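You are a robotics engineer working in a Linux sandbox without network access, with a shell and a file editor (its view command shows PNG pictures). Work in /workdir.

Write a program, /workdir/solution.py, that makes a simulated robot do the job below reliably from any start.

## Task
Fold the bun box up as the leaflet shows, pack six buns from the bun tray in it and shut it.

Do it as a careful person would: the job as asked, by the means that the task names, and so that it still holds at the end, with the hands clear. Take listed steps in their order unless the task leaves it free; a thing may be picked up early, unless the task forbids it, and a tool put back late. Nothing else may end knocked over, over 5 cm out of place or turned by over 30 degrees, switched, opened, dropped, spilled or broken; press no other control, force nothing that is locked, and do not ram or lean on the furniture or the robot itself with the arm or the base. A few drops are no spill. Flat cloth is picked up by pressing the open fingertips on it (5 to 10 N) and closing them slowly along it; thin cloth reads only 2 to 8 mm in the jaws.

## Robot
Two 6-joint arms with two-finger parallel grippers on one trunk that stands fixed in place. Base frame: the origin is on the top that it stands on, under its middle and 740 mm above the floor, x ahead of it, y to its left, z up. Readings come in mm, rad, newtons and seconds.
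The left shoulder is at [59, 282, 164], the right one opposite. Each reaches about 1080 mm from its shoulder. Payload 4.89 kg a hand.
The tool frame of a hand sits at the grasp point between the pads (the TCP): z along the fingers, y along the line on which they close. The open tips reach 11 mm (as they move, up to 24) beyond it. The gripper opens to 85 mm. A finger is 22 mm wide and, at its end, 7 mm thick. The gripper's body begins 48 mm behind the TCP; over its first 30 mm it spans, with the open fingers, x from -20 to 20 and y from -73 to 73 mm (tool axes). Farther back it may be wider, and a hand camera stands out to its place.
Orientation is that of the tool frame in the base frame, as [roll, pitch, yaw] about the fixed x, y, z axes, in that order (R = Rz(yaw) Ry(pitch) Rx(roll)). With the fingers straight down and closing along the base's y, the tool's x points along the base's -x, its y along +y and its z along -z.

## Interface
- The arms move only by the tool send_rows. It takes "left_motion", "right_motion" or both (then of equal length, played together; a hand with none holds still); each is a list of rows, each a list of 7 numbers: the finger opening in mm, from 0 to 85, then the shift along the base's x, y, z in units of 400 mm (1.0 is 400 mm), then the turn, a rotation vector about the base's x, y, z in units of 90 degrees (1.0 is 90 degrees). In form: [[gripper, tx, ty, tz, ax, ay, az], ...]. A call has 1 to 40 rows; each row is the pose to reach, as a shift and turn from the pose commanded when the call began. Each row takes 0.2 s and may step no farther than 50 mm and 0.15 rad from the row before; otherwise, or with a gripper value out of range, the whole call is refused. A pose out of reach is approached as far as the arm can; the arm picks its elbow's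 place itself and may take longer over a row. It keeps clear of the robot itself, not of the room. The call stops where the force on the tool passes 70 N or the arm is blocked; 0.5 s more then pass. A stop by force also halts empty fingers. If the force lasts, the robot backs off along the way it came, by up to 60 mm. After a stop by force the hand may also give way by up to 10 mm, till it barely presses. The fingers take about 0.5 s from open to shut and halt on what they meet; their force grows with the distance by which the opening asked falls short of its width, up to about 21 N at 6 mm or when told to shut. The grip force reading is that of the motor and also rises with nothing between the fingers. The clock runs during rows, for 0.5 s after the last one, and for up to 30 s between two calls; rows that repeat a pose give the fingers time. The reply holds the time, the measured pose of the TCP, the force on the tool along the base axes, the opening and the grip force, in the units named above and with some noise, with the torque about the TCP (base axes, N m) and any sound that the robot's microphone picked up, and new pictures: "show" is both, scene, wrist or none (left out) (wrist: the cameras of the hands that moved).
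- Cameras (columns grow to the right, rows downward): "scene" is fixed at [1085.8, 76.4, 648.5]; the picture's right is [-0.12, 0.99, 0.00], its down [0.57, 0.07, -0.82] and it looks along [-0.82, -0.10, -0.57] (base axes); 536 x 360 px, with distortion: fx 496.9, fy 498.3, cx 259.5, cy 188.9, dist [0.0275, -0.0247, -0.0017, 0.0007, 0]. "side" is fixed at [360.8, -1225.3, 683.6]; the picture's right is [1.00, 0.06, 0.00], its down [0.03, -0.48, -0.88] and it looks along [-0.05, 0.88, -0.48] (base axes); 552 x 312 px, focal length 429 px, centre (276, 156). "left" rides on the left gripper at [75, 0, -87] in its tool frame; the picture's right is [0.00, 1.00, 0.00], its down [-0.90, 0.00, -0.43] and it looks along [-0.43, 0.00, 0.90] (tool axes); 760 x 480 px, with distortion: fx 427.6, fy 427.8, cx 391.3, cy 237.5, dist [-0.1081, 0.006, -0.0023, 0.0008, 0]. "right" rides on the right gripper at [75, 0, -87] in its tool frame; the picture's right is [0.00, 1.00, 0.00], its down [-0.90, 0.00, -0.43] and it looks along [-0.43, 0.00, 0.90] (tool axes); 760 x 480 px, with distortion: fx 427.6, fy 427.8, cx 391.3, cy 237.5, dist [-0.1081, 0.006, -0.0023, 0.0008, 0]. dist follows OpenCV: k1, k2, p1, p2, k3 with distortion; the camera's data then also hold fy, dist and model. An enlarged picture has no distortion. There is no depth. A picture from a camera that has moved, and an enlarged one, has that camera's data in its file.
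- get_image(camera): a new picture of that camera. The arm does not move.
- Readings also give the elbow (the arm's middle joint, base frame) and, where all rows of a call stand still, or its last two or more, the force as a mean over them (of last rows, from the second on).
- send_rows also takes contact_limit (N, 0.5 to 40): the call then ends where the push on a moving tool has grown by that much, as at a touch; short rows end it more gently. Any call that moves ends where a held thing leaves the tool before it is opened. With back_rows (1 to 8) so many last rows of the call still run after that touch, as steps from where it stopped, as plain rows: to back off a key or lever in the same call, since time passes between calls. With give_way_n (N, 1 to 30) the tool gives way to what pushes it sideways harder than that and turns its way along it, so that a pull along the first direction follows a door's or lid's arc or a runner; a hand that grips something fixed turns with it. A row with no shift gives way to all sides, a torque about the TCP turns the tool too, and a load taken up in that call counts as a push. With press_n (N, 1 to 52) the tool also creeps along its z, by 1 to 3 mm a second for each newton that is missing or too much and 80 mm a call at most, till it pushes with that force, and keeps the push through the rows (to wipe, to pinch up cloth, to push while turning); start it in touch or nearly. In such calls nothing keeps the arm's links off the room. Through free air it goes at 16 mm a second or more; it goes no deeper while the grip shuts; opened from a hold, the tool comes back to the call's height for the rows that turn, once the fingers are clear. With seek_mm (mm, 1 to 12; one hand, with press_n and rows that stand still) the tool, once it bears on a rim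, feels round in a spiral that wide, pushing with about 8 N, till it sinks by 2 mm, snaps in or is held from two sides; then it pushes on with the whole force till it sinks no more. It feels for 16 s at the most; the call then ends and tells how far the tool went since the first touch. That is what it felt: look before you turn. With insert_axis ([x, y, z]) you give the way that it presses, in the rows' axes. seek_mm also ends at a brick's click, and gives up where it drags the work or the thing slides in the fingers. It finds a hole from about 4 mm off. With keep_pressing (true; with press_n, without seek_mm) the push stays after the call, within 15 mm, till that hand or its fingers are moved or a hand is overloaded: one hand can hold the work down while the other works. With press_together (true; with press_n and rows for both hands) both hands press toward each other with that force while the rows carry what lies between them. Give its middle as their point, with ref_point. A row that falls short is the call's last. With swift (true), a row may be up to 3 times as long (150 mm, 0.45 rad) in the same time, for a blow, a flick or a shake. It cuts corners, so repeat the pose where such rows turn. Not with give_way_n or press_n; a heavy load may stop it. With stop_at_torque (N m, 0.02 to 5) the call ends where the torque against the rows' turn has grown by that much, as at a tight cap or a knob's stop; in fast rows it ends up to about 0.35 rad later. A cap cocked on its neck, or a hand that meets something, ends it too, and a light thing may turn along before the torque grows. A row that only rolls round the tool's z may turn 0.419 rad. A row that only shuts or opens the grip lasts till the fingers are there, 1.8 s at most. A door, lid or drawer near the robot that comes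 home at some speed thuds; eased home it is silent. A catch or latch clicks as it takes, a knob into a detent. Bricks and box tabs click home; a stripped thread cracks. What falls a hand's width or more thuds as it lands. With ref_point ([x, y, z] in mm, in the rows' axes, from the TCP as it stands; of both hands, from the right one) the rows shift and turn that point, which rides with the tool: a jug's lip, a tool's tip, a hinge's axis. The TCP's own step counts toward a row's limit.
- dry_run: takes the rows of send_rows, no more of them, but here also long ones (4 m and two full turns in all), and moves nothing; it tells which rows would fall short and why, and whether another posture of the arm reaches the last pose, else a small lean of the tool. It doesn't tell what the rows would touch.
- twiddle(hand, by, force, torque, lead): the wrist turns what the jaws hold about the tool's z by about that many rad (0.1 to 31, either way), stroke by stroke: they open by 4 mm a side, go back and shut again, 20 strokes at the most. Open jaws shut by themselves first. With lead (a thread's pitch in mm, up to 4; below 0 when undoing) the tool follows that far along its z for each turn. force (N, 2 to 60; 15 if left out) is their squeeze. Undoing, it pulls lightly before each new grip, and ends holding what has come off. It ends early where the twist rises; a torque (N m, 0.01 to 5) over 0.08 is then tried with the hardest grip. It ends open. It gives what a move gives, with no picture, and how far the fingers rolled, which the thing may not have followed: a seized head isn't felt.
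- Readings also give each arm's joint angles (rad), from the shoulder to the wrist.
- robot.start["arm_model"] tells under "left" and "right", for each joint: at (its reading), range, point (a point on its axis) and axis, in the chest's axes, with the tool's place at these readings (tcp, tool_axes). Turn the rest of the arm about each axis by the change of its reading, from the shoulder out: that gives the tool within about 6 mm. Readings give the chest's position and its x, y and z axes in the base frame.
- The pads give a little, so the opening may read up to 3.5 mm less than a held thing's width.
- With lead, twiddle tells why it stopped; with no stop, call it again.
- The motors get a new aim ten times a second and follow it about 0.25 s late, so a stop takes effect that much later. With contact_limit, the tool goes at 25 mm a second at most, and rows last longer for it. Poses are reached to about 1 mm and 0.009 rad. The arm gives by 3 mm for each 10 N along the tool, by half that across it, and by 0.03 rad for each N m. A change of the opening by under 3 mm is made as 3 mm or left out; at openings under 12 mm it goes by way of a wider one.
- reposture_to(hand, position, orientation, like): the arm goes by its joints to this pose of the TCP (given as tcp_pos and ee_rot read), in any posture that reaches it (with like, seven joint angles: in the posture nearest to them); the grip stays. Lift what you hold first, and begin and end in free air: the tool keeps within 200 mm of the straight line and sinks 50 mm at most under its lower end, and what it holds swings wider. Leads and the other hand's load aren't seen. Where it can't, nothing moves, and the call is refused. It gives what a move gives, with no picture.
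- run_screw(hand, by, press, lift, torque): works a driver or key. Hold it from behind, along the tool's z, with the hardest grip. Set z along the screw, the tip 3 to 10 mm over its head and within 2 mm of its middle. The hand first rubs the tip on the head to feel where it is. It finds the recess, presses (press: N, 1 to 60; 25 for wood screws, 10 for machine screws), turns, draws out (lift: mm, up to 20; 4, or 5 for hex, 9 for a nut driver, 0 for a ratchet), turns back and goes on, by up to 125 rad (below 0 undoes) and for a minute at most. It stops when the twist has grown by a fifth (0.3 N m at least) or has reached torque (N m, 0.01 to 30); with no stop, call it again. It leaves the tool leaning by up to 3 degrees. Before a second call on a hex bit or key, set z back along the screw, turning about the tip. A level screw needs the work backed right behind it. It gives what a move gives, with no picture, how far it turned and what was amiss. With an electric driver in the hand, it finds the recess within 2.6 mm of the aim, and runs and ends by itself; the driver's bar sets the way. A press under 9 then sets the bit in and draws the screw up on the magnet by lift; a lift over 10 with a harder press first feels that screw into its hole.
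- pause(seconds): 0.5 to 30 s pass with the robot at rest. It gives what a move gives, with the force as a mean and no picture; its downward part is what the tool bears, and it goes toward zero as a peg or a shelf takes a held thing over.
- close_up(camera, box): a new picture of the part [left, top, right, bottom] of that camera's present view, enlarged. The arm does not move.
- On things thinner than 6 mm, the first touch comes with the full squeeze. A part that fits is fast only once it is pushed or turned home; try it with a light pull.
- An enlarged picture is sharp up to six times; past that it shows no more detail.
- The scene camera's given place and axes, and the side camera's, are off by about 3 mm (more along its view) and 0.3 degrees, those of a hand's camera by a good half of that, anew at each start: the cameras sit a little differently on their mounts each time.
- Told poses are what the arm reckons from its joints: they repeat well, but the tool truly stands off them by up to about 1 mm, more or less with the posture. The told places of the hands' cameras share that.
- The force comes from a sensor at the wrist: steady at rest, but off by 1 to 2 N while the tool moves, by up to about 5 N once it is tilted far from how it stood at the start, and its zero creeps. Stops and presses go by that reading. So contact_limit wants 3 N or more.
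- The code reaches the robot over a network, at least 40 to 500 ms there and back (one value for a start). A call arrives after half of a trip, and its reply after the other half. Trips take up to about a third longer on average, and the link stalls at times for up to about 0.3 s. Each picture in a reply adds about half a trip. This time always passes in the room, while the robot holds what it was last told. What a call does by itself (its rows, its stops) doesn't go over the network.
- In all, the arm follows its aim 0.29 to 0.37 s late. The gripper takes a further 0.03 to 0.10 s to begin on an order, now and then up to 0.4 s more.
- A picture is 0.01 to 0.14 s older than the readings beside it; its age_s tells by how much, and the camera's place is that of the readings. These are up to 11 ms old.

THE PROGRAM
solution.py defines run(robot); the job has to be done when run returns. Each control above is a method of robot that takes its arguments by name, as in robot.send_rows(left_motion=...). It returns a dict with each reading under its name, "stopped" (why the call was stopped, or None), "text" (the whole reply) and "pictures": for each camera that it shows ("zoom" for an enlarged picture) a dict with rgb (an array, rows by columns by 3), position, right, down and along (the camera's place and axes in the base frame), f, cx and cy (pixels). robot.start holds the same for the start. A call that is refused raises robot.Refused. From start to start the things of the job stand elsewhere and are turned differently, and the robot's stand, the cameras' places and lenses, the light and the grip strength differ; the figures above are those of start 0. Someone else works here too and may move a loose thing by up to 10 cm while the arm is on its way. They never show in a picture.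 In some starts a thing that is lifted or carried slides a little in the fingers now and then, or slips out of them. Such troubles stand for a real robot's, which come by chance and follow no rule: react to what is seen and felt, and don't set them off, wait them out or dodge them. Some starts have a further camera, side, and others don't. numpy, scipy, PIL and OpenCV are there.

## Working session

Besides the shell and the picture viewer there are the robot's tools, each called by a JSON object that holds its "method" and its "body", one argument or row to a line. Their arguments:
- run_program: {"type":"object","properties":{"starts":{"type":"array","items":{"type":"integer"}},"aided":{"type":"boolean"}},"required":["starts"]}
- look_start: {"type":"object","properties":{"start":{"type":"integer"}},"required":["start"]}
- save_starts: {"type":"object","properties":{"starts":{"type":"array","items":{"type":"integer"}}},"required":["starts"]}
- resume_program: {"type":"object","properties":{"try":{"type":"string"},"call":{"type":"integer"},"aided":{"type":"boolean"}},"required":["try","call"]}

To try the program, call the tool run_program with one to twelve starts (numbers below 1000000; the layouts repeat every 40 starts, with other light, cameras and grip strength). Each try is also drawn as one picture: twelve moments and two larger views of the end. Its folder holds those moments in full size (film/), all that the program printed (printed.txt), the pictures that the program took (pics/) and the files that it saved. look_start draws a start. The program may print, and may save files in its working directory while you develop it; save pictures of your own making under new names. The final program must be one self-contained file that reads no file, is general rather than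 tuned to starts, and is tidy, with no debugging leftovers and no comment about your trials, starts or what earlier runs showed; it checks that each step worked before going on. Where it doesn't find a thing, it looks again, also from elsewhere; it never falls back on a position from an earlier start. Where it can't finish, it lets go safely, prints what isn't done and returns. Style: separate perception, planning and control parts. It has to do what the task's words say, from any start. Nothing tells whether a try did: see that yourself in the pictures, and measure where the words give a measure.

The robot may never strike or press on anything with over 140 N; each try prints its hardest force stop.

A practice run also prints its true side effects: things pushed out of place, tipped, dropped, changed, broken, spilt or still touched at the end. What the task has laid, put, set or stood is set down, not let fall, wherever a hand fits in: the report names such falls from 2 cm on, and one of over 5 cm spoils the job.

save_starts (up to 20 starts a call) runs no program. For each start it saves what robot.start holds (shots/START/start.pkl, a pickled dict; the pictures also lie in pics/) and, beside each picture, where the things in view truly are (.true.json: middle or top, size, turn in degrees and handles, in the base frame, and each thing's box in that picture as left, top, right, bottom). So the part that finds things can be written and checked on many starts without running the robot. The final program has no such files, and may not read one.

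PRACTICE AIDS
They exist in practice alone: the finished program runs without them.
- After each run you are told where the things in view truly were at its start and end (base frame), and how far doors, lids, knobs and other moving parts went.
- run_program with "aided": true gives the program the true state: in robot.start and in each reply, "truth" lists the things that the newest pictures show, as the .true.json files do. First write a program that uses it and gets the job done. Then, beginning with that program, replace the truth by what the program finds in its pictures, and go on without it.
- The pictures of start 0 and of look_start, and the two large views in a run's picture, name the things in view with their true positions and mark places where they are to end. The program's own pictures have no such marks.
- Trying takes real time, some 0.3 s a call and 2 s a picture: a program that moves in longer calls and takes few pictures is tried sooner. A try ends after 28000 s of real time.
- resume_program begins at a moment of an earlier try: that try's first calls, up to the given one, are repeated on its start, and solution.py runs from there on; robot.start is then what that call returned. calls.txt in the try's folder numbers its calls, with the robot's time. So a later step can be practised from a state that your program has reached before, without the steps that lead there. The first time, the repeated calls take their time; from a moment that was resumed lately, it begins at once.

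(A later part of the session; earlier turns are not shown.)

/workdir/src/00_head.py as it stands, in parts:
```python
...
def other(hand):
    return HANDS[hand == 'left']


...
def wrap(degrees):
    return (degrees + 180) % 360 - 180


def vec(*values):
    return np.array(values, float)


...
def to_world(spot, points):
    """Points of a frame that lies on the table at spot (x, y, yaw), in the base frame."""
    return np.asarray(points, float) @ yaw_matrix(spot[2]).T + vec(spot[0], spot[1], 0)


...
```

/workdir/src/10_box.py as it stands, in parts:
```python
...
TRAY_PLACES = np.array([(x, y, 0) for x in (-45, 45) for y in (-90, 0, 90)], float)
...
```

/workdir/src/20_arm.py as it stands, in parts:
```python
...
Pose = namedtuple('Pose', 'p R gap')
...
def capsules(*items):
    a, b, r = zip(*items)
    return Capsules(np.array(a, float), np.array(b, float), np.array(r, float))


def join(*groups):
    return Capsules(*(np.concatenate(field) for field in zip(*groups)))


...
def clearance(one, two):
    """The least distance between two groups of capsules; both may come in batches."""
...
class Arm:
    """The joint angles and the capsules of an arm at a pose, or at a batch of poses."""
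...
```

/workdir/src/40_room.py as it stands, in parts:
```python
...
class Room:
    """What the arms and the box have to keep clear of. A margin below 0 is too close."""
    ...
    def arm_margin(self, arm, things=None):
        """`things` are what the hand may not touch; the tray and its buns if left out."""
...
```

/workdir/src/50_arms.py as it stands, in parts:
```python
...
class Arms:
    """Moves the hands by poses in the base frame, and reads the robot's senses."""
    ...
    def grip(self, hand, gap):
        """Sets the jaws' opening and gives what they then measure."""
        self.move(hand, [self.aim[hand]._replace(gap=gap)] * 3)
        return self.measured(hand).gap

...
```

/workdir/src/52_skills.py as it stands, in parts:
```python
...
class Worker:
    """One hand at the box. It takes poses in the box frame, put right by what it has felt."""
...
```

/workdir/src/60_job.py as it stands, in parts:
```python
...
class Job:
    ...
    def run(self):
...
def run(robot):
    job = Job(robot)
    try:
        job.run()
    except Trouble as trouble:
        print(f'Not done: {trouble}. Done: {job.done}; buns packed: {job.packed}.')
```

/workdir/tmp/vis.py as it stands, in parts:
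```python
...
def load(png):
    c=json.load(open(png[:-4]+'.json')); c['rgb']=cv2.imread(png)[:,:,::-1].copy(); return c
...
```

```bash
cd /workdir && cat src/60_job.py dev/trace.py; cat tmp/P.py tmp/p1.py tmp/all.sh
```

```text
# ---------------------------------------------------------------- the job

STAGES = [[f'{side} wall' for side in SIDES],
          [f'{side} {end} ear' for side in SIDES for end in ENDS], ['front'],
          [f'{side} wing' for side in SIDES] + ['flap'], ['back']]
SKILLS = {Swing: Worker.swing, EarPush: Worker.turn_ear, FrontSwing: Worker.lock_front,
          BackSwing: Worker.raise_back}
GLANCES = ((26, 50), (58, 50), (40, 300), (58, -150))  # a hand's tilt, and the x that it looks toward
MOST_TROUBLES = 12


def glance(hand, pose, tilt, x):
    """The pose in which a hand looks toward the robot's middle, its wrist staying where it is."""
    wrist = pose.p - WRIST_TO_TCP * pose.R[:, 2]
    way = unit((vec(x, 100 * SIDE[hand], 0) - wrist) * (1, 1, 0))
    z = way * sin(tilt) + DOWN * cos(tilt)
    return Pose(wrist + WRIST_TO_TCP * z, tool_axes(z, np.cross(z, way)), pose.gap)


def apart(one, two):
    """How far the box's outer parts move from one spot to the other."""
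    return norm(one[:2] - two[:2]) + 3 * abs(wrap(one[2] - two[2]))


class Job:
    def __init__(self, robot):
        self.arms, self.random = Arms(robot), np.random.default_rng(0)
        self.room, self.spot, self.folds = None, None, {}
        self.done, self.packed, self.troubles = [], 0, 0

    # -------- looking

    def survey(self):
        """Finds the blank, the tray and its buns, the leaflet and the table's edge."""
        start, views = dict(self.arms.aim), self.arms.views(HANDS)
        for count, (tilt, x) in enumerate(GLANCES):
            for hand in HANDS:
                self.arms.fly(hand, [glance(hand, start[hand], tilt, x)])
            views += self.arms.views(HANDS)
            if count == 0:
                continue
            seen = views + self.arms.views(['scene'])
            box = fit_box(seen, search_box(seen, {}), {}, {})
            tray, buns = search_tray(seen)
            leaflet, match = search_leaflet(seen, box.spot)
            on_table = np.vstack([to_world(box.spot, [0 * UP]), to_world(tray, TRAY_PLACES), 0 * UP])
            edge, contrast = search_table_edge(seen, leaflet, on_table)
            if box.share > 0.5 and np.median(buns) > 0.4 and match > 3 and contrast > 10:
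                self.spot, self.room = box.spot, Room(edge, leaflet, tray, find_buns(seen))
                return
        raise Trouble('the box, the tray and the leaflet are not all to be seen')

    def find_box(self, folds=None):
        """Looks where the box is now, and gives the views."""
        folds = self.folds if folds is None else folds
        loose = {name: 8 if name in ('back', 'lid', 'flap') else 3 for name in folds}
        views = self.arms.views()
        fit = fit_box(views, self.spot, folds, loose)
        if fit.share < 0.6:
            near = search_box(views, folds, self.spot[:2], self.spot[2] + np.arange(-45, 46, 5))
            fit = max(fit, fit_box(views, near, folds, loose), key=lambda each: each.share)
        if fit.share < 0.4:
            raise Trouble('the box does not look as it should')
        self.spot = fit.spot
        return views

    # -------- getting about

    def things(self):
        return join(self.room.low_things(), lying(self.spot, box_capsules(self.folds)))

    def travel(self, goals, holding=False):
        """Takes each hand to the first of its poses. A hand without any makes way."""
        for hand, poses in plan_travel(self.room, self.things(), self.arms.aim, goals, self.random):
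            self.arms.fly(hand, poses, holding=holding and hand in goals)

    def carry(self, hand, grip, path):
        """Slides the box along a path of spots."""
        spots = np.vstack([path[:1], path, path[-1:]])
        spots[:, 2] = np.unwrap(spots[:, 2], period=360)
        spots = np.vstack([(spots[:-2] + 2 * spots[1:-1] + spots[2:]) / 4, spots[-1:]])
        ahead = placed(spots, grip.down)
        self.travel({hand: stack([placed(self.spot, rows_of(grip.poses, 0)), *zip(*ahead)])})
        self.find_box()
        if apart(self.spot, path[0]) > 30:
            raise Trouble('the box has been moved')
        if isinstance(grip, Drag):
            return self.drag(hand, grip, spots)
        worker = Worker(self.arms, hand, self.spot)
        worker.pinch(grip)
        self.arms.move(hand, [Pose(p, R, 0) for p, R, _ in zip(*ahead)][1:], 15)
        worker.let_go(grip)
        self.spot = spots[-1]
        self.find_box()

    def drag(self, hand, grip, spots):
        """The blank lags behind the fingers, so it is drawn on in strokes."""
        for _ in range(4 + len(spots) // 2):
            nearest = np.argmin(norm(spots[:, :2] - self.spot[:2]))
            way = (spots[min(nearest + 4, len(spots) - 1)] - self.spot) * (1, 1, 0)
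            if norm(way) < 5:
                return
            stroke = way + unit(way) * min(0.4 * norm(way), 15)
            Worker(self.arms, hand, self.spot).lower(shifted(grip.down, 4 * UP))
            self.arms.press(hand, 11)
            self.arms.move(hand, [shifted(self.arms.aim[hand], stroke)], 12, press_n=11)
            self.arms.lift(hand, grip.poses.p[0, 2])
            self.spot = self.spot + 0.7 * stroke
            self.find_box()

    def get_ready(self, names, hands=HANDS):
        """Chooses one of the steps, and moves the box to where the hands can do it."""
        steps = [make_step(name, self.folds) for name in names]
        for _ in range(5):
            choice, carries = plan_step(self.room, self.spot, self.folds, steps, hands, self.random)
            for carry in carries:
                self.carry(*carry)
            if still_fits(self.room, self.spot, choice, self.random):
                return choice
        raise Trouble('the box does not go where it is needed')

    def hover_over(self, choice, ways):
        """Brings the hands over their places, and makes sure that the box is still under them."""
        self.travel({hand: placed(self.spot, way.poses) for hand, way in ways.items()})
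        before = self.spot
        self.find_box()
        if apart(before, self.spot) > 25 or not still_fits(self.room, self.spot, choice, self.random):
            raise Trouble('the box has been moved')
        return [Worker(self.arms, hand, self.spot) for hand in ways]

    # -------- the steps

    def fold(self, names):
        choice = self.get_ready(names)
        work, hold = choice.work, choice.hold
        worker, holder = self.hover_over(choice, {choice.hand: work, other(choice.hand): hold})
        holder.hold(hold)
        SKILLS[type(work)](worker, work)
        worker.leave(work)
        holder.let_go(hold)
        self.confirm(choice.step)

    def confirm(self, step):
        views = self.find_box(step.after)
        if shows_rather(views, self.spot, step.after, self.folds) < -0.1:
            raise Trouble(f'the {step.name} has not stayed')
        self.folds = step.after
        self.done.append(step.name)

    def bun_grips(self, hand, bun):
        """Poses round a bun that a hand can take, the best first."""
        poses = [around_bun(bun, tool_axes(DOWN, heading(yaw))) for yaw in range(0, 360, 15)]
        poses = [pose._replace(gap=70) for pose in poses]
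        both = stack([stack([hover(pose, 125), pose]) for pose in poses])
        arm = Arm(hand, both)
        things = join(self.room.low_things(but=bun), lying(self.spot, box_capsules(self.folds)))
        margin = self.room.arm_margin(arm, things).min(1)
        costs = tight(margin) + abs(arm.roll[:, 1] - stance_of(hand, self.arms.aim[hand])[5]) / 10
        return [rows_of(both, i) for i in np.argsort(costs) if margin[i] > -6]

    def pack(self):
        """Takes a bun from the tray and sets it down in the box."""
        hands = [hand for hand in HANDS if any(self.bun_grips(hand, bun) for bun in self.room.buns)]
        choice = self.get_ready(['bun'], hands)
        hand, way = choice.hand, choice.work
        bun = next(bun for bun in sorted(self.room.buns, key=lambda bun: norm(bun - self.spot * (1, 1, 0)))
                   if self.bun_grips(hand, bun))
        self.travel({hand: stack([*zip(*self.bun_grips(hand, bun)[0]), *zip(*placed(self.spot, way.poses))])})
        seen = find_buns(self.arms.views([hand]))
        found = min(seen, key=lambda each: norm(each - bun), default=None)
        if found is None or norm(found - bun) > 25:
            self.room.buns = find_buns(self.arms.views())
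            raise Trouble('the bun has been moved')
        self.arms.lower(hand, around_bun(found, self.arms.aim[hand].R)._replace(gap=70))
        self.arms.grip(hand, 46)
        self.arms.lift(hand, 100, holding=True)
        self.room.buns = [each for each in self.room.buns if each is not bun]
        down = around_bun(Pack.PLACES[self.packed], way.R)._replace(gap=46)
        self.travel({hand: placed(self.spot, stack([hover(down, 110), down]))}, holding=True)
        self.find_box()
        Worker(self.arms, hand, self.spot).lower(shifted(down, 0.5 * UP))
        self.arms.grip(hand, 57)
        self.arms.lift(hand, 130)
        self.packed += 1

    def shut(self):
        choice = self.get_ready(['lid'])
        work, hold, hand = choice.work, choice.hold, choice.hand
        worker, = self.hover_over(choice, {hand: work})
        worker.lay_lid(work)
        self.folds = {**self.folds, 'back': 90, 'lid': 70}
        stop = Worker(self.arms, other(hand), self.spot)
        route = plan_route(self.room, self.things(), stop.hand, self.arms.aim[stop.hand],
                           placed(self.spot, rows_of(hold.poses, 0)), Arm(hand, self.arms.aim[hand]).body,
                           self.random)
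        if not route:
            raise NoRoom('no way behind the box')
        self.arms.fly(stop.hand, route)
        self.find_box()
        stop.lower(hold.at(45))
        stop.move([hold.at(5)], 12)
        for ahead in np.linspace(0, work.AHEAD, 3)[1:]:
            stop.move([hold.at(-ahead)], 3)
            worker.move([shifted(work.behind(90, 160, 120), -ahead * Y)], 3)
        worker.offset = yaw_matrix(self.spot[2]) @ (-work.AHEAD * Y)
        worker.tuck_flap(work)
        worker.press_lid(work)
        stop.move([hold.at(20)], 8)
        stop.leave(hold)
        self.arms.lift(hand, HOVER)
        self.confirm(choice.step)

    # -------- the whole

    def steps_left(self):
        for stage in STAGES:
            if names := [name for name in stage if name not in self.done]:
                return lambda: self.fold(names)
        if self.packed < len(Pack.PLACES):
            return self.pack
        return None if 'lid' in self.done else self.shut

    def let_go(self):
        for hand in HANDS:
            self.arms.settle(hand)
            if self.arms.aim[hand].p[2] < 120:
                if self.arms.measured(hand).gap > 0.5:
                    self.arms.grip(hand, min(85, self.arms.measured(hand).gap + 15))
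                self.arms.lift(hand, 130)

    def run(self):
        if not self.room:
            self.survey()
        while step := self.steps_left():
            try:
                step()
            except Trouble as trouble:
                print(f'Trying again: {trouble}.')
                self.troubles += 1
                if self.troubles > MOST_TROUBLES or isinstance(trouble, NoRoom):
                    raise
                self.let_go()
                self.find_box()


def run(robot):
    job = Job(robot)
    try:
        job.run()
    except Trouble as trouble:
        print(f'Not done: {trouble}. Done: {job.done}; buns packed: {job.packed}.')


# ======== development tracing
import time, builtins, pickle, traceback
_t0 = time.time()
_log = open('log.txt', 'w')
_N = {'calls': 0, 'clock': 0, 'job': None, 'truth': {}, 'looks': 0, 'pics': []}
def print(*a): builtins.print(f"[{_N['calls']}|{_N['clock']:.0f}|{time.time()-_t0:.0f}]", *a, file=_log, flush=True)
np.set_printoptions(precision=1, suppress=True, linewidth=250)
class _Robot:
    def __init__(s, robot): s.r = robot; s.start = robot.start; s.Refused = robot.Refused
    def __getattr__(s, name):
        def call(**k):
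            _N['calls'] += 1
            r = getattr(s.r, name)(**k); _N['clock'] = r.get('clock', _N['clock'])
            for t in r.get('truth', []): _N['truth'][t['name'] if t['name'] != 'bun' else ('bun', len(_N['truth']))] = t
            if name == 'get_image': _N['pics'].append((k['camera'], r['pictures'][k['camera']]))
            if name == 'send_rows':
                h = 'left' if 'left_motion' in k else 'right'
                extra = [l for l in r['text'].split('\n') if l and not l.startswith(('left_', 'right_', 'chest', 'clock', 'left joints', 'right joints', 'stopped', 'stops so'))]
                who = [f.name for f in traceback.extract_stack()[:-1] if f.name not in ('call', 'move', 'fly', '<lambda>', 'run', '<module>', 'w')][-2:]
                p = vec(*r[h+'_tcp_pos']); j = _N['job']
                loc = to_local(j.spot, p) if j and j.spot is not None else p
                print('  ', '/'.join(who), h[0], len(k[h+'_motion']), loc, 'F', r[h+'_force'], 'O', r[other(h)+'_force'], 'g', r[h+'_finger_gap'], r[h+'_finger_force'], (r['stopped'] or '').replace('the force on the tool changed by as much as was asked', 'TOUCH').split(';')[0], ' | '.join(extra)[:250])
            return r
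        return call
def _wrap(owner, name, before=None, after=None):
    f = getattr(owner, name) if not isinstance(owner, dict) else owner[name]
    def w(*a, **k):
        if before: before(*a, **k)
        t = time.time(); r = f(*a, **k)
        if after: after(r, time.time()-t, *a, **k)
        return r
    owner.__setitem__(name, w) if isinstance(owner, dict) else setattr(owner, name, w)
def _short(n): return n[8:].replace('left', 'l').replace('right', 'r').replace(' lid ', ' ').replace('front ear', 'fe').replace('back ear', 'be')
def _views0(arms, *a): _N['truth'] = {}; _N['pics'] = []
def _views1(r, t, arms, *a):
    j = _N['job']; _N['looks'] += 1
    pics = {c: {**p, 'rgb': cv2.imencode('.png', p['rgb'])[1]} for c, p in _N['pics']}
    pickle.dump(dict(pics=pics, poses={h: tuple(arms.measured(h)) for h in HANDS}, truth=list(_N['truth'].values()), spot=j.spot, folds=j.folds, packed=j.packed, call=_N['calls']), open(f"look{_N['looks']:03d}.pkl", 'wb'))
_wrap(Arms, 'views', _views0, _views1)
def _fit(f, t, views, spot, folds, *a):
    b = _N['truth'].get('bun box'); e = ''
    if b: d = f.spot - (*b['centre'][:2], b['yaw']); d[2] = wrap(d[2]); e = f"ERR {d} tilt {b['tilt']}"
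    print(f"look{_N['looks']} fit", f.spot, f'share {f.share:.2f} sd {f.error:.1f}', e, f'{t:.1f}s', {_short(n): t['now'] for n, t in _N['truth'].items() if 'now' in t and n.startswith('bun box') and abs(t['now']) > .5})
_wrap(globals(), 'fit_box', None, _fit)
_wrap(globals(), 'shows_rather', None, lambda r, t, *a: print(f'rather {r:.2f}'))
def _plan(r, t, *a):
    c, m = r; lean = lambda w: round(float(np.degrees(np.arccos(min(1, -w.poses.R[1][2, 2])))))
    print('PLAN', c.step.name, c.hand, f'cost {c.cost:.0f} lean {lean(c.work)}', c.hold and (c.hold.poses.p[1], lean(c.hold)), [(x.hand, type(x.grip).__name__, x.grip.lean, x.path[-1]) for x in m], f'{t:.0f}s')
_wrap(globals(), 'plan_step', None, _plan)
def _state(j, *a):
    r = j.room; L = lambda v: np.round(v, 1).tolist()
    print('STATE', repr(dict(call=_N['calls'], spot=L(j.spot), folds=j.folds, done=j.done, packed=j.packed, room=[L(r.edge), L(r.leaflet), L(r.tray), L(r.buns)])))
for _n in ('fold', 'pack', 'shut'): _wrap(Job, _n, _state)
def _init(r, t, j, robot):
    _N['job'] = j
    S = globals().get('RESUME')
    if S:
        S = min(S, key=lambda s: norm(vec(*s['tcp']) - robot.start['left_tcp_pos'])) if isinstance(S, list) else S
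        _N['calls'] = S['call']; j.spot = vec(*S['spot']); j.folds, j.done, j.packed = S['folds'], S['done'], S['packed']
        j.room = Room(*(vec(*v) for v in S['room'][:3]), [vec(*v) for v in S['room'][3]])
_wrap(Job, '__init__', None, _init)
_run = run
def run(robot):
    try: _run(_Robot(robot))
    except Exception: print(traceback.format_exc())
    print('END')
import sys,pickle,glob,time,json
sys.path.insert(0,'/workdir/tmp')
def src(*fs):
    for f in fs: exec(compile(open(f).read(),f,'exec'),globals())
src(*[f for f in sorted(glob.glob('/workdir/src/*.py')) if f[13]<'5'])
np.set_printoptions(precision=1,suppress=True,linewidth=200)
from lay import layout
def pose_of(r,h): return Pose(vec(*r[h+'_tcp_pos']),Rotation.from_euler('xyz',r[h+'_ee_rot']).as_matrix(),max(0,r[h+'_finger_gap']))
def views_of(r,cams=('left','right','scene'),arms=None):
    A={h:Arm(h,pose_of(arms or r,h)).body for h in HANDS};V=[]
    for c,p in r['pictures'].items():
        if c not in cams: continue
        B=join(MAST,*PEDESTAL.values(),*[some(A[h],np.r_[:WRIST,HAND+3:13]) if h==c else A[h] for h in HANDS])
        v=View(p,B,1.5 if c in HANDS else 4);v.rgb=p['rgb'];v.name=c
        K=np.diag([*v.focal,1]);K[:2,2]=v.centre
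        if p.get('dist') is not None: v.rgb=cv2.undistort(p['rgb'],K,vec(*p['dist']))
        V.append(v)
    return V
def surveys():
    for d in sorted(glob.glob('/workdir/runs/*/survey.pkl')):
        n=int(d.split('start')[1].split('/')[0]);D=pickle.load(open(d,'rb'))
        yield n,D
def overlay(v,spot,folds):
    im=v.rgb[:,:,::-1].copy()
    l,i,at,n=silhouette(v,spot,folds,np.zeros(6))
    if len(at):
        o,f=edge_offsets(v,at,n,4)
        for p,k in zip(at,f): cv2.circle(im,tuple(np.int32(p*8)),8,(0,255,0) if k else (0,0,255),-1,shift=3)
    return im
from P import *
W=pickle.load(open('/workdir/tmp/worlds.pkl','rb'))
STAGES=[['left wall','right wall'],[f'{s} {e} ear' for s in SIDES for e in ENDS],['front'],['left wing','right wing','flap'],['back'],['bun'],['lid']]
cache={}
def step_of(n,f):
    k=(n,tuple(sorted(f.items())))
    if k not in cache: cache[k]=make_step(n,f)
    return cache[k]
def short(n): return ''.join(w[0] for w in n.split())+(n[-3] if 'wing' in n else n[1] if ' ' not in n else '')
for i in map(int,sys.argv[1:]):
    w=W[i];room=Room(w['edge'],w['leaflet'],w['tray'],list(to_world(w['tray'],TRAY_PLACES)));spot=w['box'];folds={};rnd=np.random.default_rng(0);t=time.time();out=[]
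    try:
        for st in STAGES:
            todo=list(st)
            if st==['lid']: room.buns=[]
            while todo:
                c,m=plan_step(room,spot,folds,[step_of(n,folds) for n in todo],HANDS,rnd)
                for m in m: spot=m.path[-1];out.append(f">{(m.hand or 'd')[0]}{'t' if m.grip and m.grip.lean else ''}({spot[0]:.0f},{spot[1]:.0f},{wrap(spot[2]):.0f})")
                lean=np.degrees(np.arccos(-c.work.poses.R[1][2,2]))
                out.append(f"{short(c.step.name)}-{c.hand[0]}{''}{'t' if lean>10 else ''}")
                folds=c.step.after;todo.remove(c.step.name)
    except Trouble as e: out.append('FAIL '+str(e))
    print(i,w['box'].astype(int),' '.join(out),f'N{room.nudge:.0f} {time.time()-t:.0f}s',flush=True)
export OMP_NUM_THREADS=1 OPENBLAS_NUM_THREADS=1
cd /workdir; S=$1; shift; A=();B=(); i=0
for n in ${@:-$(seq 0 39)}; do if ((i++%2)); then B+=($n); else A+=($n); fi; done
python3 $S ${A[@]} > tmp/o0.txt 2>&1 & python3 $S ${B[@]} > tmp/o1.txt 2>&1; wait; cat tmp/o0.txt tmp/o1.txt | sort -s -n -k1,1
```

```bash
cd /workdir && python3 - <<'E'
import pickle
W=pickle.load(open('tmp/worlds.pkl','rb'))
print(type(W), W[0].keys()); print({k:v for k,v in W[0].items()})
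E
cat > tmp/mock.py <<'E'
import sys,glob,pickle,time,traceback
for f in sorted(glob.glob('/workdir/src/*.py')): exec(compile(open(f).read(),f,'exec'),globals())
np.set_printoptions(precision=0,suppress=True,linewidth=200)
W=pickle.load(open('/workdir/tmp/worlds.pkl','rb'))
class Mock:
    class Refused(Exception): pass
    def __init__(s,n):
        s.r=dict(pickle.load(open(f'/workdir/shots/{n}/start.pkl','rb')));s.start=dict(s.r);s.rows=0;s.calls=0;s.worst=[];s.job=None
    def pose(s,h): return Pose(vec(*s.r[h+'_tcp_pos']),Rotation.from_euler('xyz',s.r[h+'_ee_rot']).as_matrix(),max(0,s.r[h+'_finger_gap']))
    def send_rows(s,**k):
        h='left' if 'left_motion' in k else 'right';M=np.array(k[h+'_motion']);p=s.pose(h);s.rows+=len(M);s.calls+=1
        assert len(M)<=40
        P=Pose(p.p+M[:,1:4]*400,Rotation.from_rotvec(M[:,4:]*np.pi/2).as_matrix()@p.R,M[:,0])
        a=Arm(h,P);o=clearance(a.body,Arm(other(h),s.pose(other(h))).body).min()
        m=s.job.room.arm_margin(a,capsules(((0,0,-99),(0,0,-99),1))).min()
        if min(o,m)<-3: s.worst.append(f"{'/'.join([f.name for f in traceback.extract_stack()[:-1] if f.name not in ('call','move','fly')][-2:])}:{h[0]}:{o:.0f},{m:.0f}")
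        s.r={**s.r,h+'_tcp_pos':P.p[-1],h+'_ee_rot':Rotation.from_matrix(P.R[-1]).as_euler('xyz'),h+'_finger_gap':M[-1,0],'text':'heard: click','stopped':None}
        return s.r
    def pause(s,seconds): s.rows+=seconds*5;return s.r
def survey(j):
    j.spot=vec(*w['box']);j.room=Room(w['edge'],w['leaflet'],w['tray'],list(to_world(w['tray'],TRAY_PLACES)));j.arms.robot.job=j
Job.survey=survey
Job.find_box=lambda j,*a,**k:[]
shows_rather=lambda *a:1
find_buns=lambda *a:list(job.room.buns)
Arms.views=lambda *a:[]
Worker.feel_in=lambda *a:0
Arms.press=lambda *a,**k:None
_g=Arms.grip
Arms.grip=lambda a,h,g:max(_g(a,h,g),3)
def short(n): return ''.join(w[0] for w in n.split())+(n[-3] if 'wing' in n else n[1] if ' ' not in n else '')
_p=plan_step
def plan_step(*a):
    c,ms=_p(*a)
    for m in ms: out.append(f">{m.hand[0]}{'t' if m.grip.lean else ''}({m.path[-1][0]:.0f},{m.path[-1][1]:.0f},{wrap(m.path[-1][2]):.0f})")
    out.append(f"{short(c.step.name)}-{c.hand[0]}");return c,ms
import builtins
def print(*a): out.append('['+' '.join(map(str,a))+']')
if __name__=='__main__':
  for n in map(int,sys.argv[1:]):
    w=W[n];R=Mock(n);out=[];t=time.time();job=Job(R)
    try: job.run()
    except Trouble as e: out.append('FAIL '+str(e))
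    except Exception: out.append(traceback.format_exc())
    builtins.print(n,' '.join(out),f'| {R.calls} calls {R.rows/5+R.calls*.8:.0f}s sim, {time.time()-t:.0f}s cpu',R.worst,flush=True)
E
ls shots | head -3; timeout 500 bash tmp/all.sh tmp/mock.py 6 2 8 22
```

```text
<class 'dict'> dict_keys(['box', 'tray', 'leaflet', 'edge', 'start'])
{'box': array([ 188., -233.,   13.]), 'tray': array([430., 114.,  18.]), 'leaflet': array([-86.86801231,  92.76943484,  45.5       ]), 'edge': array([ 308.98950101, -308.98950101,   45.        ]), 'start': {'left': (array([513.3, 282.4, 272.4]), array([[-9.99997824e-01,  5.91468145e-04,  2.00034920e-03],
       [ 5.92652370e-04,  9.99999649e-01,  5.91468145e-04],
       [-1.99999867e-03,  5.92652370e-04, -9.99997824e-01]]), 85.3), 'right': (array([ 553.6, -236.3,  314.6]), array([[-9.99999824e-01,  5.92652803e-04,  9.43891413e-07],
       [ 5.92653555e-04,  9.99998556e-01,  1.59265264e-03],
       [ 1.05879118e-22,  1.59265292e-03, -9.99998732e-01]]), 85.3)}}
0
1
10
2 lw-r rw-l lfe-l rfe-l rbe-l >l(448,-159,97) lbe-r fr-l rwi-l fl-l lwi-r >l(423,-134,87) ba-r bu-l bu-l bu-l bu-l bu-r bu-r li-l | 191 calls 636s sim, 25s cpu []
6 lw-r rw-l lfe-l rfe-l rbe-l >l(385,-70,101) lbe-r fr-l fl-r rwi-l lwi-r ba-r bu-l bu-l bu-l bu-l bu-l bu-r >l(360,-70,96) li-l | 188 calls 611s sim, 24s cpu ['pack/lower:l:198,-4', '<lambda>/grip:l:226,-4']
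8 lw-r rw-l lfe-r rfe-l rbe-l lbe-l fr-l rwi-l lwi-r >l(376,-154,90) fl-r >l(376,-129,85) ba-r bu-l bu-l bu-l bu-l bu-l bu-r li-l | 194 calls 643s sim, 33s cpu []
22 lw-r rw-l lfe-l lbe-r rfe-r rbe-r fr-l lwi-r rwi-l >l(361,159,131) fl-r ba-r bu-l bu-l bu-l bu-l bu-l bu-l li-l | 181 calls 607s sim, 24s cpu []
```

```bash
cd /workdir && ./mkd && (nohup bash tmp/all.sh tmp/mock.py 10 13 14 27 28 17 18 29 35 36 25 37 9 15 20 21 26 30 32 33 39 > tmp/mock_all.txt 2>&1 &)
```

```text
(no output)
```

{"method": "run_program", "body": {
  "starts": [6,2,8,22],
  "aided": true
}}

```text
start 6: the program ran to its end; ended at 566 s after 343 calls; force stops 0; side effects: bun box is still touched; bun box inner is still touched; picture: runs/045_start6/film.png
truly, at the start (base frame, mm): bun box middle [335.0, -95.0, 2.0], turned 91.0 degrees; bun middle [320.0, 281.0, 18.0], turned -164.0 degrees; bun box inside top [334.0, -95.0, 3.0], turned 91.0 degrees; bun middle [261.0, 168.0, 18.0], turned 129.0 degrees; bun middle [148.0, 226.0, 18.0], turned -72.0 degrees; bun middle [234.0, 254.0, 18.0], turned 62.0 degrees; bun middle [347.0, 195.0, 18.0], turned -97.0 degrees; bun middle [176.0, 140.0, 18.0], turned -5.0 degrees; bun box right front ear middle [433.0, 32.0, 2.0], turned to -0.0 degrees (shut 90.0, open 0.0); bun box wall top middle [464.0, -92.0, 2.0], turned to -0.0 degrees (shut 90.0, open 0.0); bun box inner wall middle [492.0, -92.0, 2.0], turned to -0.0 degrees (shut 90.0, open 0.0); bun box front wall middle [435.0, -93.0, 2.0], turned to -0.0 degrees (shut 90.0, open 0.0); bun box right side middle [333.0, 29.0, 2.0], turned to 0.0 degrees (shut 90.0, open 0.0); bun box left front ear middle [438.0, -217.0, 2.0], turned to -0.0 degrees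 (shut 90.0, open 0.0); bun box right back ear middle [233.0, 27.0, 2.0], turned to 0.0 degrees (shut 90.0, open 0.0); bun box back wall middle [236.0, -97.0, 2.0], turned to -0.0 degrees (shut 90.0, open 0.0)
truly, at the end (base frame, mm): bun box middle [385.0, -72.0, 1.0], turned 102.0 degrees; bun middle [320.0, 281.0, 18.0], turned -164.0 degrees; bun box inside top [383.0, -72.0, 3.0], turned 102.0 degrees; bun middle [261.0, 168.0, 18.0], turned 129.0 degrees; bun middle [148.0, 226.0, 18.0], turned -72.0 degrees; bun middle [234.0, 254.0, 18.0], turned 62.0 degrees; bun middle [347.0, 195.0, 18.0], turned -97.0 degrees; bun middle [176.0, 140.0, 18.0], turned -5.0 degrees; bun box inner wall middle [539.0, -39.0, 0.0], turned to -1.4 degrees (shut 90.0, open 0.0); bun box wall top middle [511.0, -45.0, 1.0], turned to -1.8 degrees (shut 90.0, open 0.0); bun box back wall middle [287.0, -92.0, 1.0], turned to 0.1 degrees (shut 90.0, open 0.0); bun box left back ear middle [328.0, -156.0, 27.0], turned to 84.4 degrees (shut 90.0, open 0.0); bun box right back ear middle [298.0, -17.0, 27.0], turned to 84.0 degrees (shut 90.0, open 0.0); bun box front wall middle [483.0, -51.0, 2.0], turned to -0.1 degrees (shut 90.0, open 0.0); bun box left side middle [405.0, -168.0, 27.0], turned to 90.4 degrees (shut 90.0, open 0.0); bun box right side middle [364.0, 26.0, 27.0], turned to 89.1 degrees (shut 90.0, open 0.0)
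truly, parts that move: bun box right front ear turns from 90 (shut) to 0 (open) degrees: -0 at the start, -67 to 142.8 on the way, 84.6 at the end; bun box wall top turns from 90 (shut) to 0 (open) degrees: -0 at the start, -1.8 to -0 on the way, -1.8 at the end; bun box inner wall turns from 90 (shut) to 0 (open) degrees: -0 at the start, -1.4 to -0 on the way, -1.4 at the end; bun box front wall turns from 90 (shut) to 0 (open) degrees: -0 at the start, -0.1 to 0.4 on the way, -0.1 at the end; bun box right side turns from 90 (shut) to 0 (open) degrees: 0 at the start, 0 to 157.3 on the way, 89.1 at the end; bun box left front ear turns from 90 (shut) to 0 (open) degrees: -0 at the start, -66 to 144.6 on the way, 85.8 at the end; bun box right back ear turns from 90 (shut) to 0 (open) degrees: 0 at the start, -66.9 to 141.9 on the way, 84 at the end; bun box back wall turns from 90 (shut) to 0 (open) degrees: -0 at the start, -0.2 to 0.1 on the way, 0.1 at the end

start 2: the program ran to its end; ended at 726 s after 347 calls; force stops 0; side effects: bun box is still touched; picture: runs/045_start2/film.png
truly, at the start (base frame, mm): bun box middle [398.0, -159.0, 2.0], turned 87.0 degrees; bun middle [301.0, 208.0, 18.0], turned 84.0 degrees; bun box inside top [396.0, -159.0, 3.0], turned 87.0 degrees; bun middle [221.0, 249.0, 18.0], turned -50.0 degrees; bun middle [423.0, 247.0, 18.0], turned 151.0 degrees; bun middle [343.0, 288.0, 18.0], turned 17.0 degrees; bun middle [381.0, 167.0, 18.0], turned -142.0 degrees; bun middle [263.0, 329.0, 18.0], turned -117.0 degrees; bun box right front ear middle [504.0, -39.0, 2.0], turned to -0.0 degrees (shut 90.0, open 0.0); bun box inner wall middle [555.0, -166.0, 2.0], turned to -0.0 degrees (shut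 90.0, open 0.0); bun box wall top middle [526.0, -165.0, 2.0], turned to -0.0 degrees (shut 90.0, open 0.0); bun box front wall middle [498.0, -164.0, 2.0], turned to -0.0 degrees (shut 90.0, open 0.0); bun box right side middle [404.0, -34.0, 2.0], turned to 0.0 degrees (shut 90.0, open 0.0); bun box right back ear middle [305.0, -30.0, 2.0], turned to 0.0 degrees (shut 90.0, open 0.0); bun box left front ear middle [492.0, -288.0, 2.0], turned to -0.0 degrees (shut 90.0, open 0.0); bun box back wall middle [298.0, -154.0, 2.0], turned to -0.0 degrees (shut 90.0, open 0.0)
truly, at the end (base frame, mm): bun box middle [405.0, -159.0, 1.0], turned 87.0 degrees; bun middle [301.0, 208.0, 18.0], turned 84.0 degrees; bun box inside top [403.0, -159.0, 3.0], turned 87.0 degrees; bun middle [221.0, 249.0, 18.0], turned -50.0 degrees; bun middle [423.0, 247.0, 18.0], turned 151.0 degrees; bun middle [343.0, 288.0, 18.0], turned 17.0 degrees; bun middle [381.0, 167.0, 18.0], turned -142.0 degrees; bun middle [263.0, 329.0, 18.0], turned -117.0 degrees; bun box inner wall middle [561.0, -167.0, 1.0], turned to -1.6 degrees (shut 90.0, open 0.0); bun box wall top middle [533.0, -165.0, 2.0], turned to -1.3 degrees (shut 90.0, open 0.0); bun box back wall middle [305.0, -154.0, 1.0], turned to 0.1 degrees (shut 90.0, open 0.0); bun box left back ear middle [328.0, -227.0, 28.0], turned to 85.9 degrees (shut 90.0, open 0.0); bun box right back ear middle [334.0, -84.0, 28.0], turned to 83.6 degrees (shut 90.0, open 0.0); bun box front wall middle [504.0, -164.0, 2.0], turned to 0.3 degrees (shut 90.0, open 0.0); bun box left side middle [400.0, -259.0, 27.0], turned to 87.5 degrees (shut 90.0, open 0.0); bun box right side middle [410.0, -59.0, 27.0], turned to 88.1 degrees (shut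 90.0, open 0.0)
truly, parts that move: bun box right front ear turns from 90 (shut) to 0 (open) degrees: -0 at the start, -68.1 to 143.5 on the way, 85.3 at the end; bun box inner wall turns from 90 (shut) to 0 (open) degrees: -0 at the start, -2.6 to -0 on the way, -1.6 at the end; bun box wall top turns from 90 (shut) to 0 (open) degrees: -0 at the start, -2.1 to -0 on the way, -1.3 at the end; bun box front wall turns from 90 (shut) to 0 (open) degrees: -0 at the start, -0.1 to 0.5 on the way, 0.3 at the end; bun box right side turns from 90 (shut) to 0 (open) degrees: 0 at the start, 0 to 157.6 on the way, 88.1 at the end; bun box right back ear turns from 90 (shut) to 0 (open) degrees: 0 at the start, -68 to 141.4 on the way, 83.6 at the end; bun box left front ear turns from 90 (shut) to 0 (open) degrees: -0 at the start, -68 to 144.8 on the way, 86 at the end; bun box back wall turns from 90 (shut) to 0 (open) degrees: -0 at the start, -0 to 0.2 on the way, 0.1 at the end

start 8: the program ran to its end; ended at 606 s after 292 calls; force stops 0; side effects: bun box back is still touched; bun box left back ear is still touched; picture: runs/045_start8/film.png
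truly, at the start (base frame, mm): bun box middle [376.0, -179.0, 2.0], turned 110.0 degrees; bun middle [258.0, 122.0, 18.0], turned -146.0 degrees; bun box inside top [375.0, -179.0, 3.0], turned 110.0 degrees; bun middle [347.0, 106.0, 18.0], turned 80.0 degrees; bun middle [186.0, 227.0, 18.0], turned 55.0 degrees; bun middle [363.0, 195.0, 18.0], turned 147.0 degrees; bun middle [170.0, 139.0, 18.0], turned -12.0 degrees; bun middle [274.0, 211.0, 18.0], turned -79.0 degrees; bun box inner wall middle [523.0, -124.0, 2.0], turned to -0.0 degrees (shut 90.0, open 0.0); bun box wall top middle [497.0, -134.0, 2.0], turned to -0.0 degrees (shut 90.0, open 0.0); bun box front wall middle [470.0, -144.0, 2.0], turned to -0.0 degrees (shut 90.0, open 0.0); bun box right front ear middle [426.0, -27.0, 2.0], turned to -0.0 degrees (shut 90.0, open 0.0); bun box left front ear middle [513.0, -261.0, 2.0], turned to -0.0 degrees (shut 90.0, open 0.0); bun box right side middle [333.0, -62.0, 2.0], turned to 0.0 degrees (shut 90.0, open 0.0); bun box left side middle [420.0, -296.0, 2.0], turned to 0.0 degrees (shut 90.0, open 0.0)
truly, at the end (base frame, mm): bun box middle [381.0, -180.0, 2.0], turned 111.0 degrees; bun middle [258.0, 122.0, 18.0], turned -146.0 degrees; bun box inside top [379.0, -180.0, 3.0], turned 111.0 degrees; bun middle [347.0, 106.0, 18.0], turned 80.0 degrees; bun middle [186.0, 227.0, 18.0], turned 55.0 degrees; bun middle [363.0, 195.0, 18.0], turned 147.0 degrees; bun middle [170.0, 139.0, 18.0], turned -12.0 degrees; bun middle [274.0, 211.0, 18.0], turned -79.0 degrees; bun box left back ear middle [321.0, -296.0, 27.0], turned to 22.6 degrees (shut 90.0, open 0.0); bun box right back ear middle [287.0, -138.0, 29.0], turned to 86.4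 degrees (shut 90.0, open 0.0); bun box back wall middle [288.0, -215.0, 1.0], turned to -0.0 degrees (shut 90.0, open 0.0); bun box left lid wing middle [237.0, -356.0, 2.0], turned to 0.0 degrees (shut 90.0, open 0.0); bun box right lid wing middle [156.0, -144.0, 2.0], turned to 0.2 degrees (shut 90.0, open 0.0); bun box lid middle [199.0, -249.0, 2.0], turned to 0.3 degrees (shut 90.0, open 0.0); bun box left side middle [416.0, -272.0, 27.0], turned to 91.9 degrees (shut 90.0, open 0.0); bun box right side middle [345.0, -86.0, 27.0], turned to 86.7 degrees (shut 90.0, open 0.0)
truly, parts that move: bun box inner wall turns from 90 (shut) to 0 (open) degrees: -0 at the start, -0 to -0 on the way, 0 at the end; bun box wall top turns from 90 (shut) to 0 (open) degrees: -0 at the start, -0 to -0 on the way, 0 at the end; bun box front wall turns from 90 (shut) to 0 (open) degrees: -0 at the start, -0.1 to 0.1 on the way, 0.1 at the end; bun box right front ear turns from 90 (shut) to 0 (open) degrees: -0 at the start, -65.6 to 141.9 on the way, 84.2 at the end; bun box left front ear turns from 90 (shut) to 0 (open) degrees: -0 at the start, -68.1 to 144.4 on the way, 85.5 at the end; bun box right side turns from 90 (shut) to 0 (open) degrees: 0 at the start, 0 to 156.8 on the way, 86.7 at the end; bun box left side turns from 90 (shut) to 0 (open) degrees: 0 at the start, 0 to 157.6 on the way, 91.9 at the end; bun box right back ear turns from 90 (shut) to 0 (open) degrees: 0 at the start, -65.6 to 145.8 on the way, 86.4 at the end

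start 22: the program ran to its end; ended at 490 s after 256 calls; force stops 0; side effects: bun box is still touched; picture: runs/045_start22/film.png
truly, at the start (base frame, mm): bun box middle [311.0, 159.0, 2.0], turned 121.0 degrees; bun middle [361.0, 640.0, 18.0], turned 2.0 degrees; bun box inside top [310.0, 158.0, 3.0], turned 121.0 degrees; bun middle [444.0, 480.0, 18.0], turned 94.0 degrees; bun middle [281.0, 599.0, 18.0], turned -65.0 degrees; bun middle [402.0, 560.0, 18.0], turned -132.0 degrees; bun middle [364.0, 439.0, 18.0], turned 27.0 degrees; bun middle [323.0, 519.0, 18.0], turned 161.0 degrees; bun box left front ear middle [461.0, 103.0, 2.0], turned to -0.0 degrees (shut 90.0, open 0.0); rye starter jar middle [140.0, 1095.0, 49.0], turned 90.0 degrees; wheat name plate middle [215.0, 1095.0, 28.0], turned 90.0 degrees; spelt name plate middle [270.0, 1095.0, 28.0], turned 90.0 degrees; bun box left side middle [375.0, 52.0, 2.0], turned to 0.0 degrees (shut 90.0, open 0.0); wheat starter jar middle [45.0, 1095.0, 49.0], turned 90.0 degrees; parts board middle [145.0, 1145.0, 10.0], turned 90.0 degrees; bun box wall top middle [422.0, 225.0, 2.0], turned to -0.0 degrees (shut 90.0, open 0.0)
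truly, at the end (base frame, mm): bun box middle [314.0, 159.0, 2.0], turned 121.0 degrees; bun middle [361.0, 640.0, 18.0], turned 2.0 degrees; bun box inside top [312.0, 158.0, 3.0], turned 121.0 degrees; bun middle [444.0, 480.0, 18.0], turned 94.0 degrees; bun middle [281.0, 599.0, 18.0], turned -65.0 degrees; bun middle [402.0, 560.0, 18.0], turned -132.0 degrees; bun middle [364.0, 439.0, 18.0], turned 27.0 degrees; bun middle [323.0, 519.0, 18.0], turned 161.0 degrees; bun box front wall middle [399.0, 211.0, 2.0], turned to 0.0 degrees (shut 90.0, open 0.0); bun box right front ear middle [340.0, 257.0, 28.0], turned to 85.6 degrees (shut 90.0, open 0.0); bun box left front ear middle [411.0, 135.0, 28.0], turned to 89.0 degrees (shut 90.0, open 0.0); bun box wall top middle [424.0, 225.0, 2.0], turned to 0.0 degrees (shut 90.0, open 0.0); bun box inner wall middle [448.0, 240.0, 2.0], turned to 0.0 degrees (shut 90.0, open 0.0); bun box right side middle [262.0, 245.0, 27.0], turned to 88.2 degrees (shut 90.0, open 0.0); bun box left side middle [365.0, 73.0, 27.0], turned to 87.3 degrees (shut 90.0, open 0.0); bun box left back ear middle [288.0, 60.0, 28.0], turned to 84.6 degrees (shut 90.0, open 0.0)
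truly, parts that move: bun box left front ear turns from 90 (shut) to 0 (open) degrees: -0 at the start, -65.3 to 149.3 on the way, 89 at the end; bun box left side turns from 90 (shut) to 0 (open) degrees: 0 at the start, 0 to 156.7 on the way, 87.3 at the end; bun box wall top turns from 90 (shut) to 0 (open) degrees: -0 at the start, -0 to 0.1 on the way, 0 at the end; bun box inner wall turns from 90 (shut) to 0 (open) degrees: -0 at the start, -0 to -0 on the way, 0 at the end; bun box front wall turns from 90 (shut) to 0 (open) degrees: -0 at the start, -0 to -0 on the way, 0 at the end; bun box left back ear turns from 90 (shut) to 0 (open) degrees: 0 at the start, -65.2 to 142.9 on the way, 84.6 at the end; bun box left lid wing turns from 90 (shut) to 0 (open) degrees: 0 at the start, 0 to 0 on the way, 0 at the end; bun box back wall turns from 90 (shut) to 0 (open) degrees: -0 at the start, -0 to 0.1 on the way, -0 at the end
```

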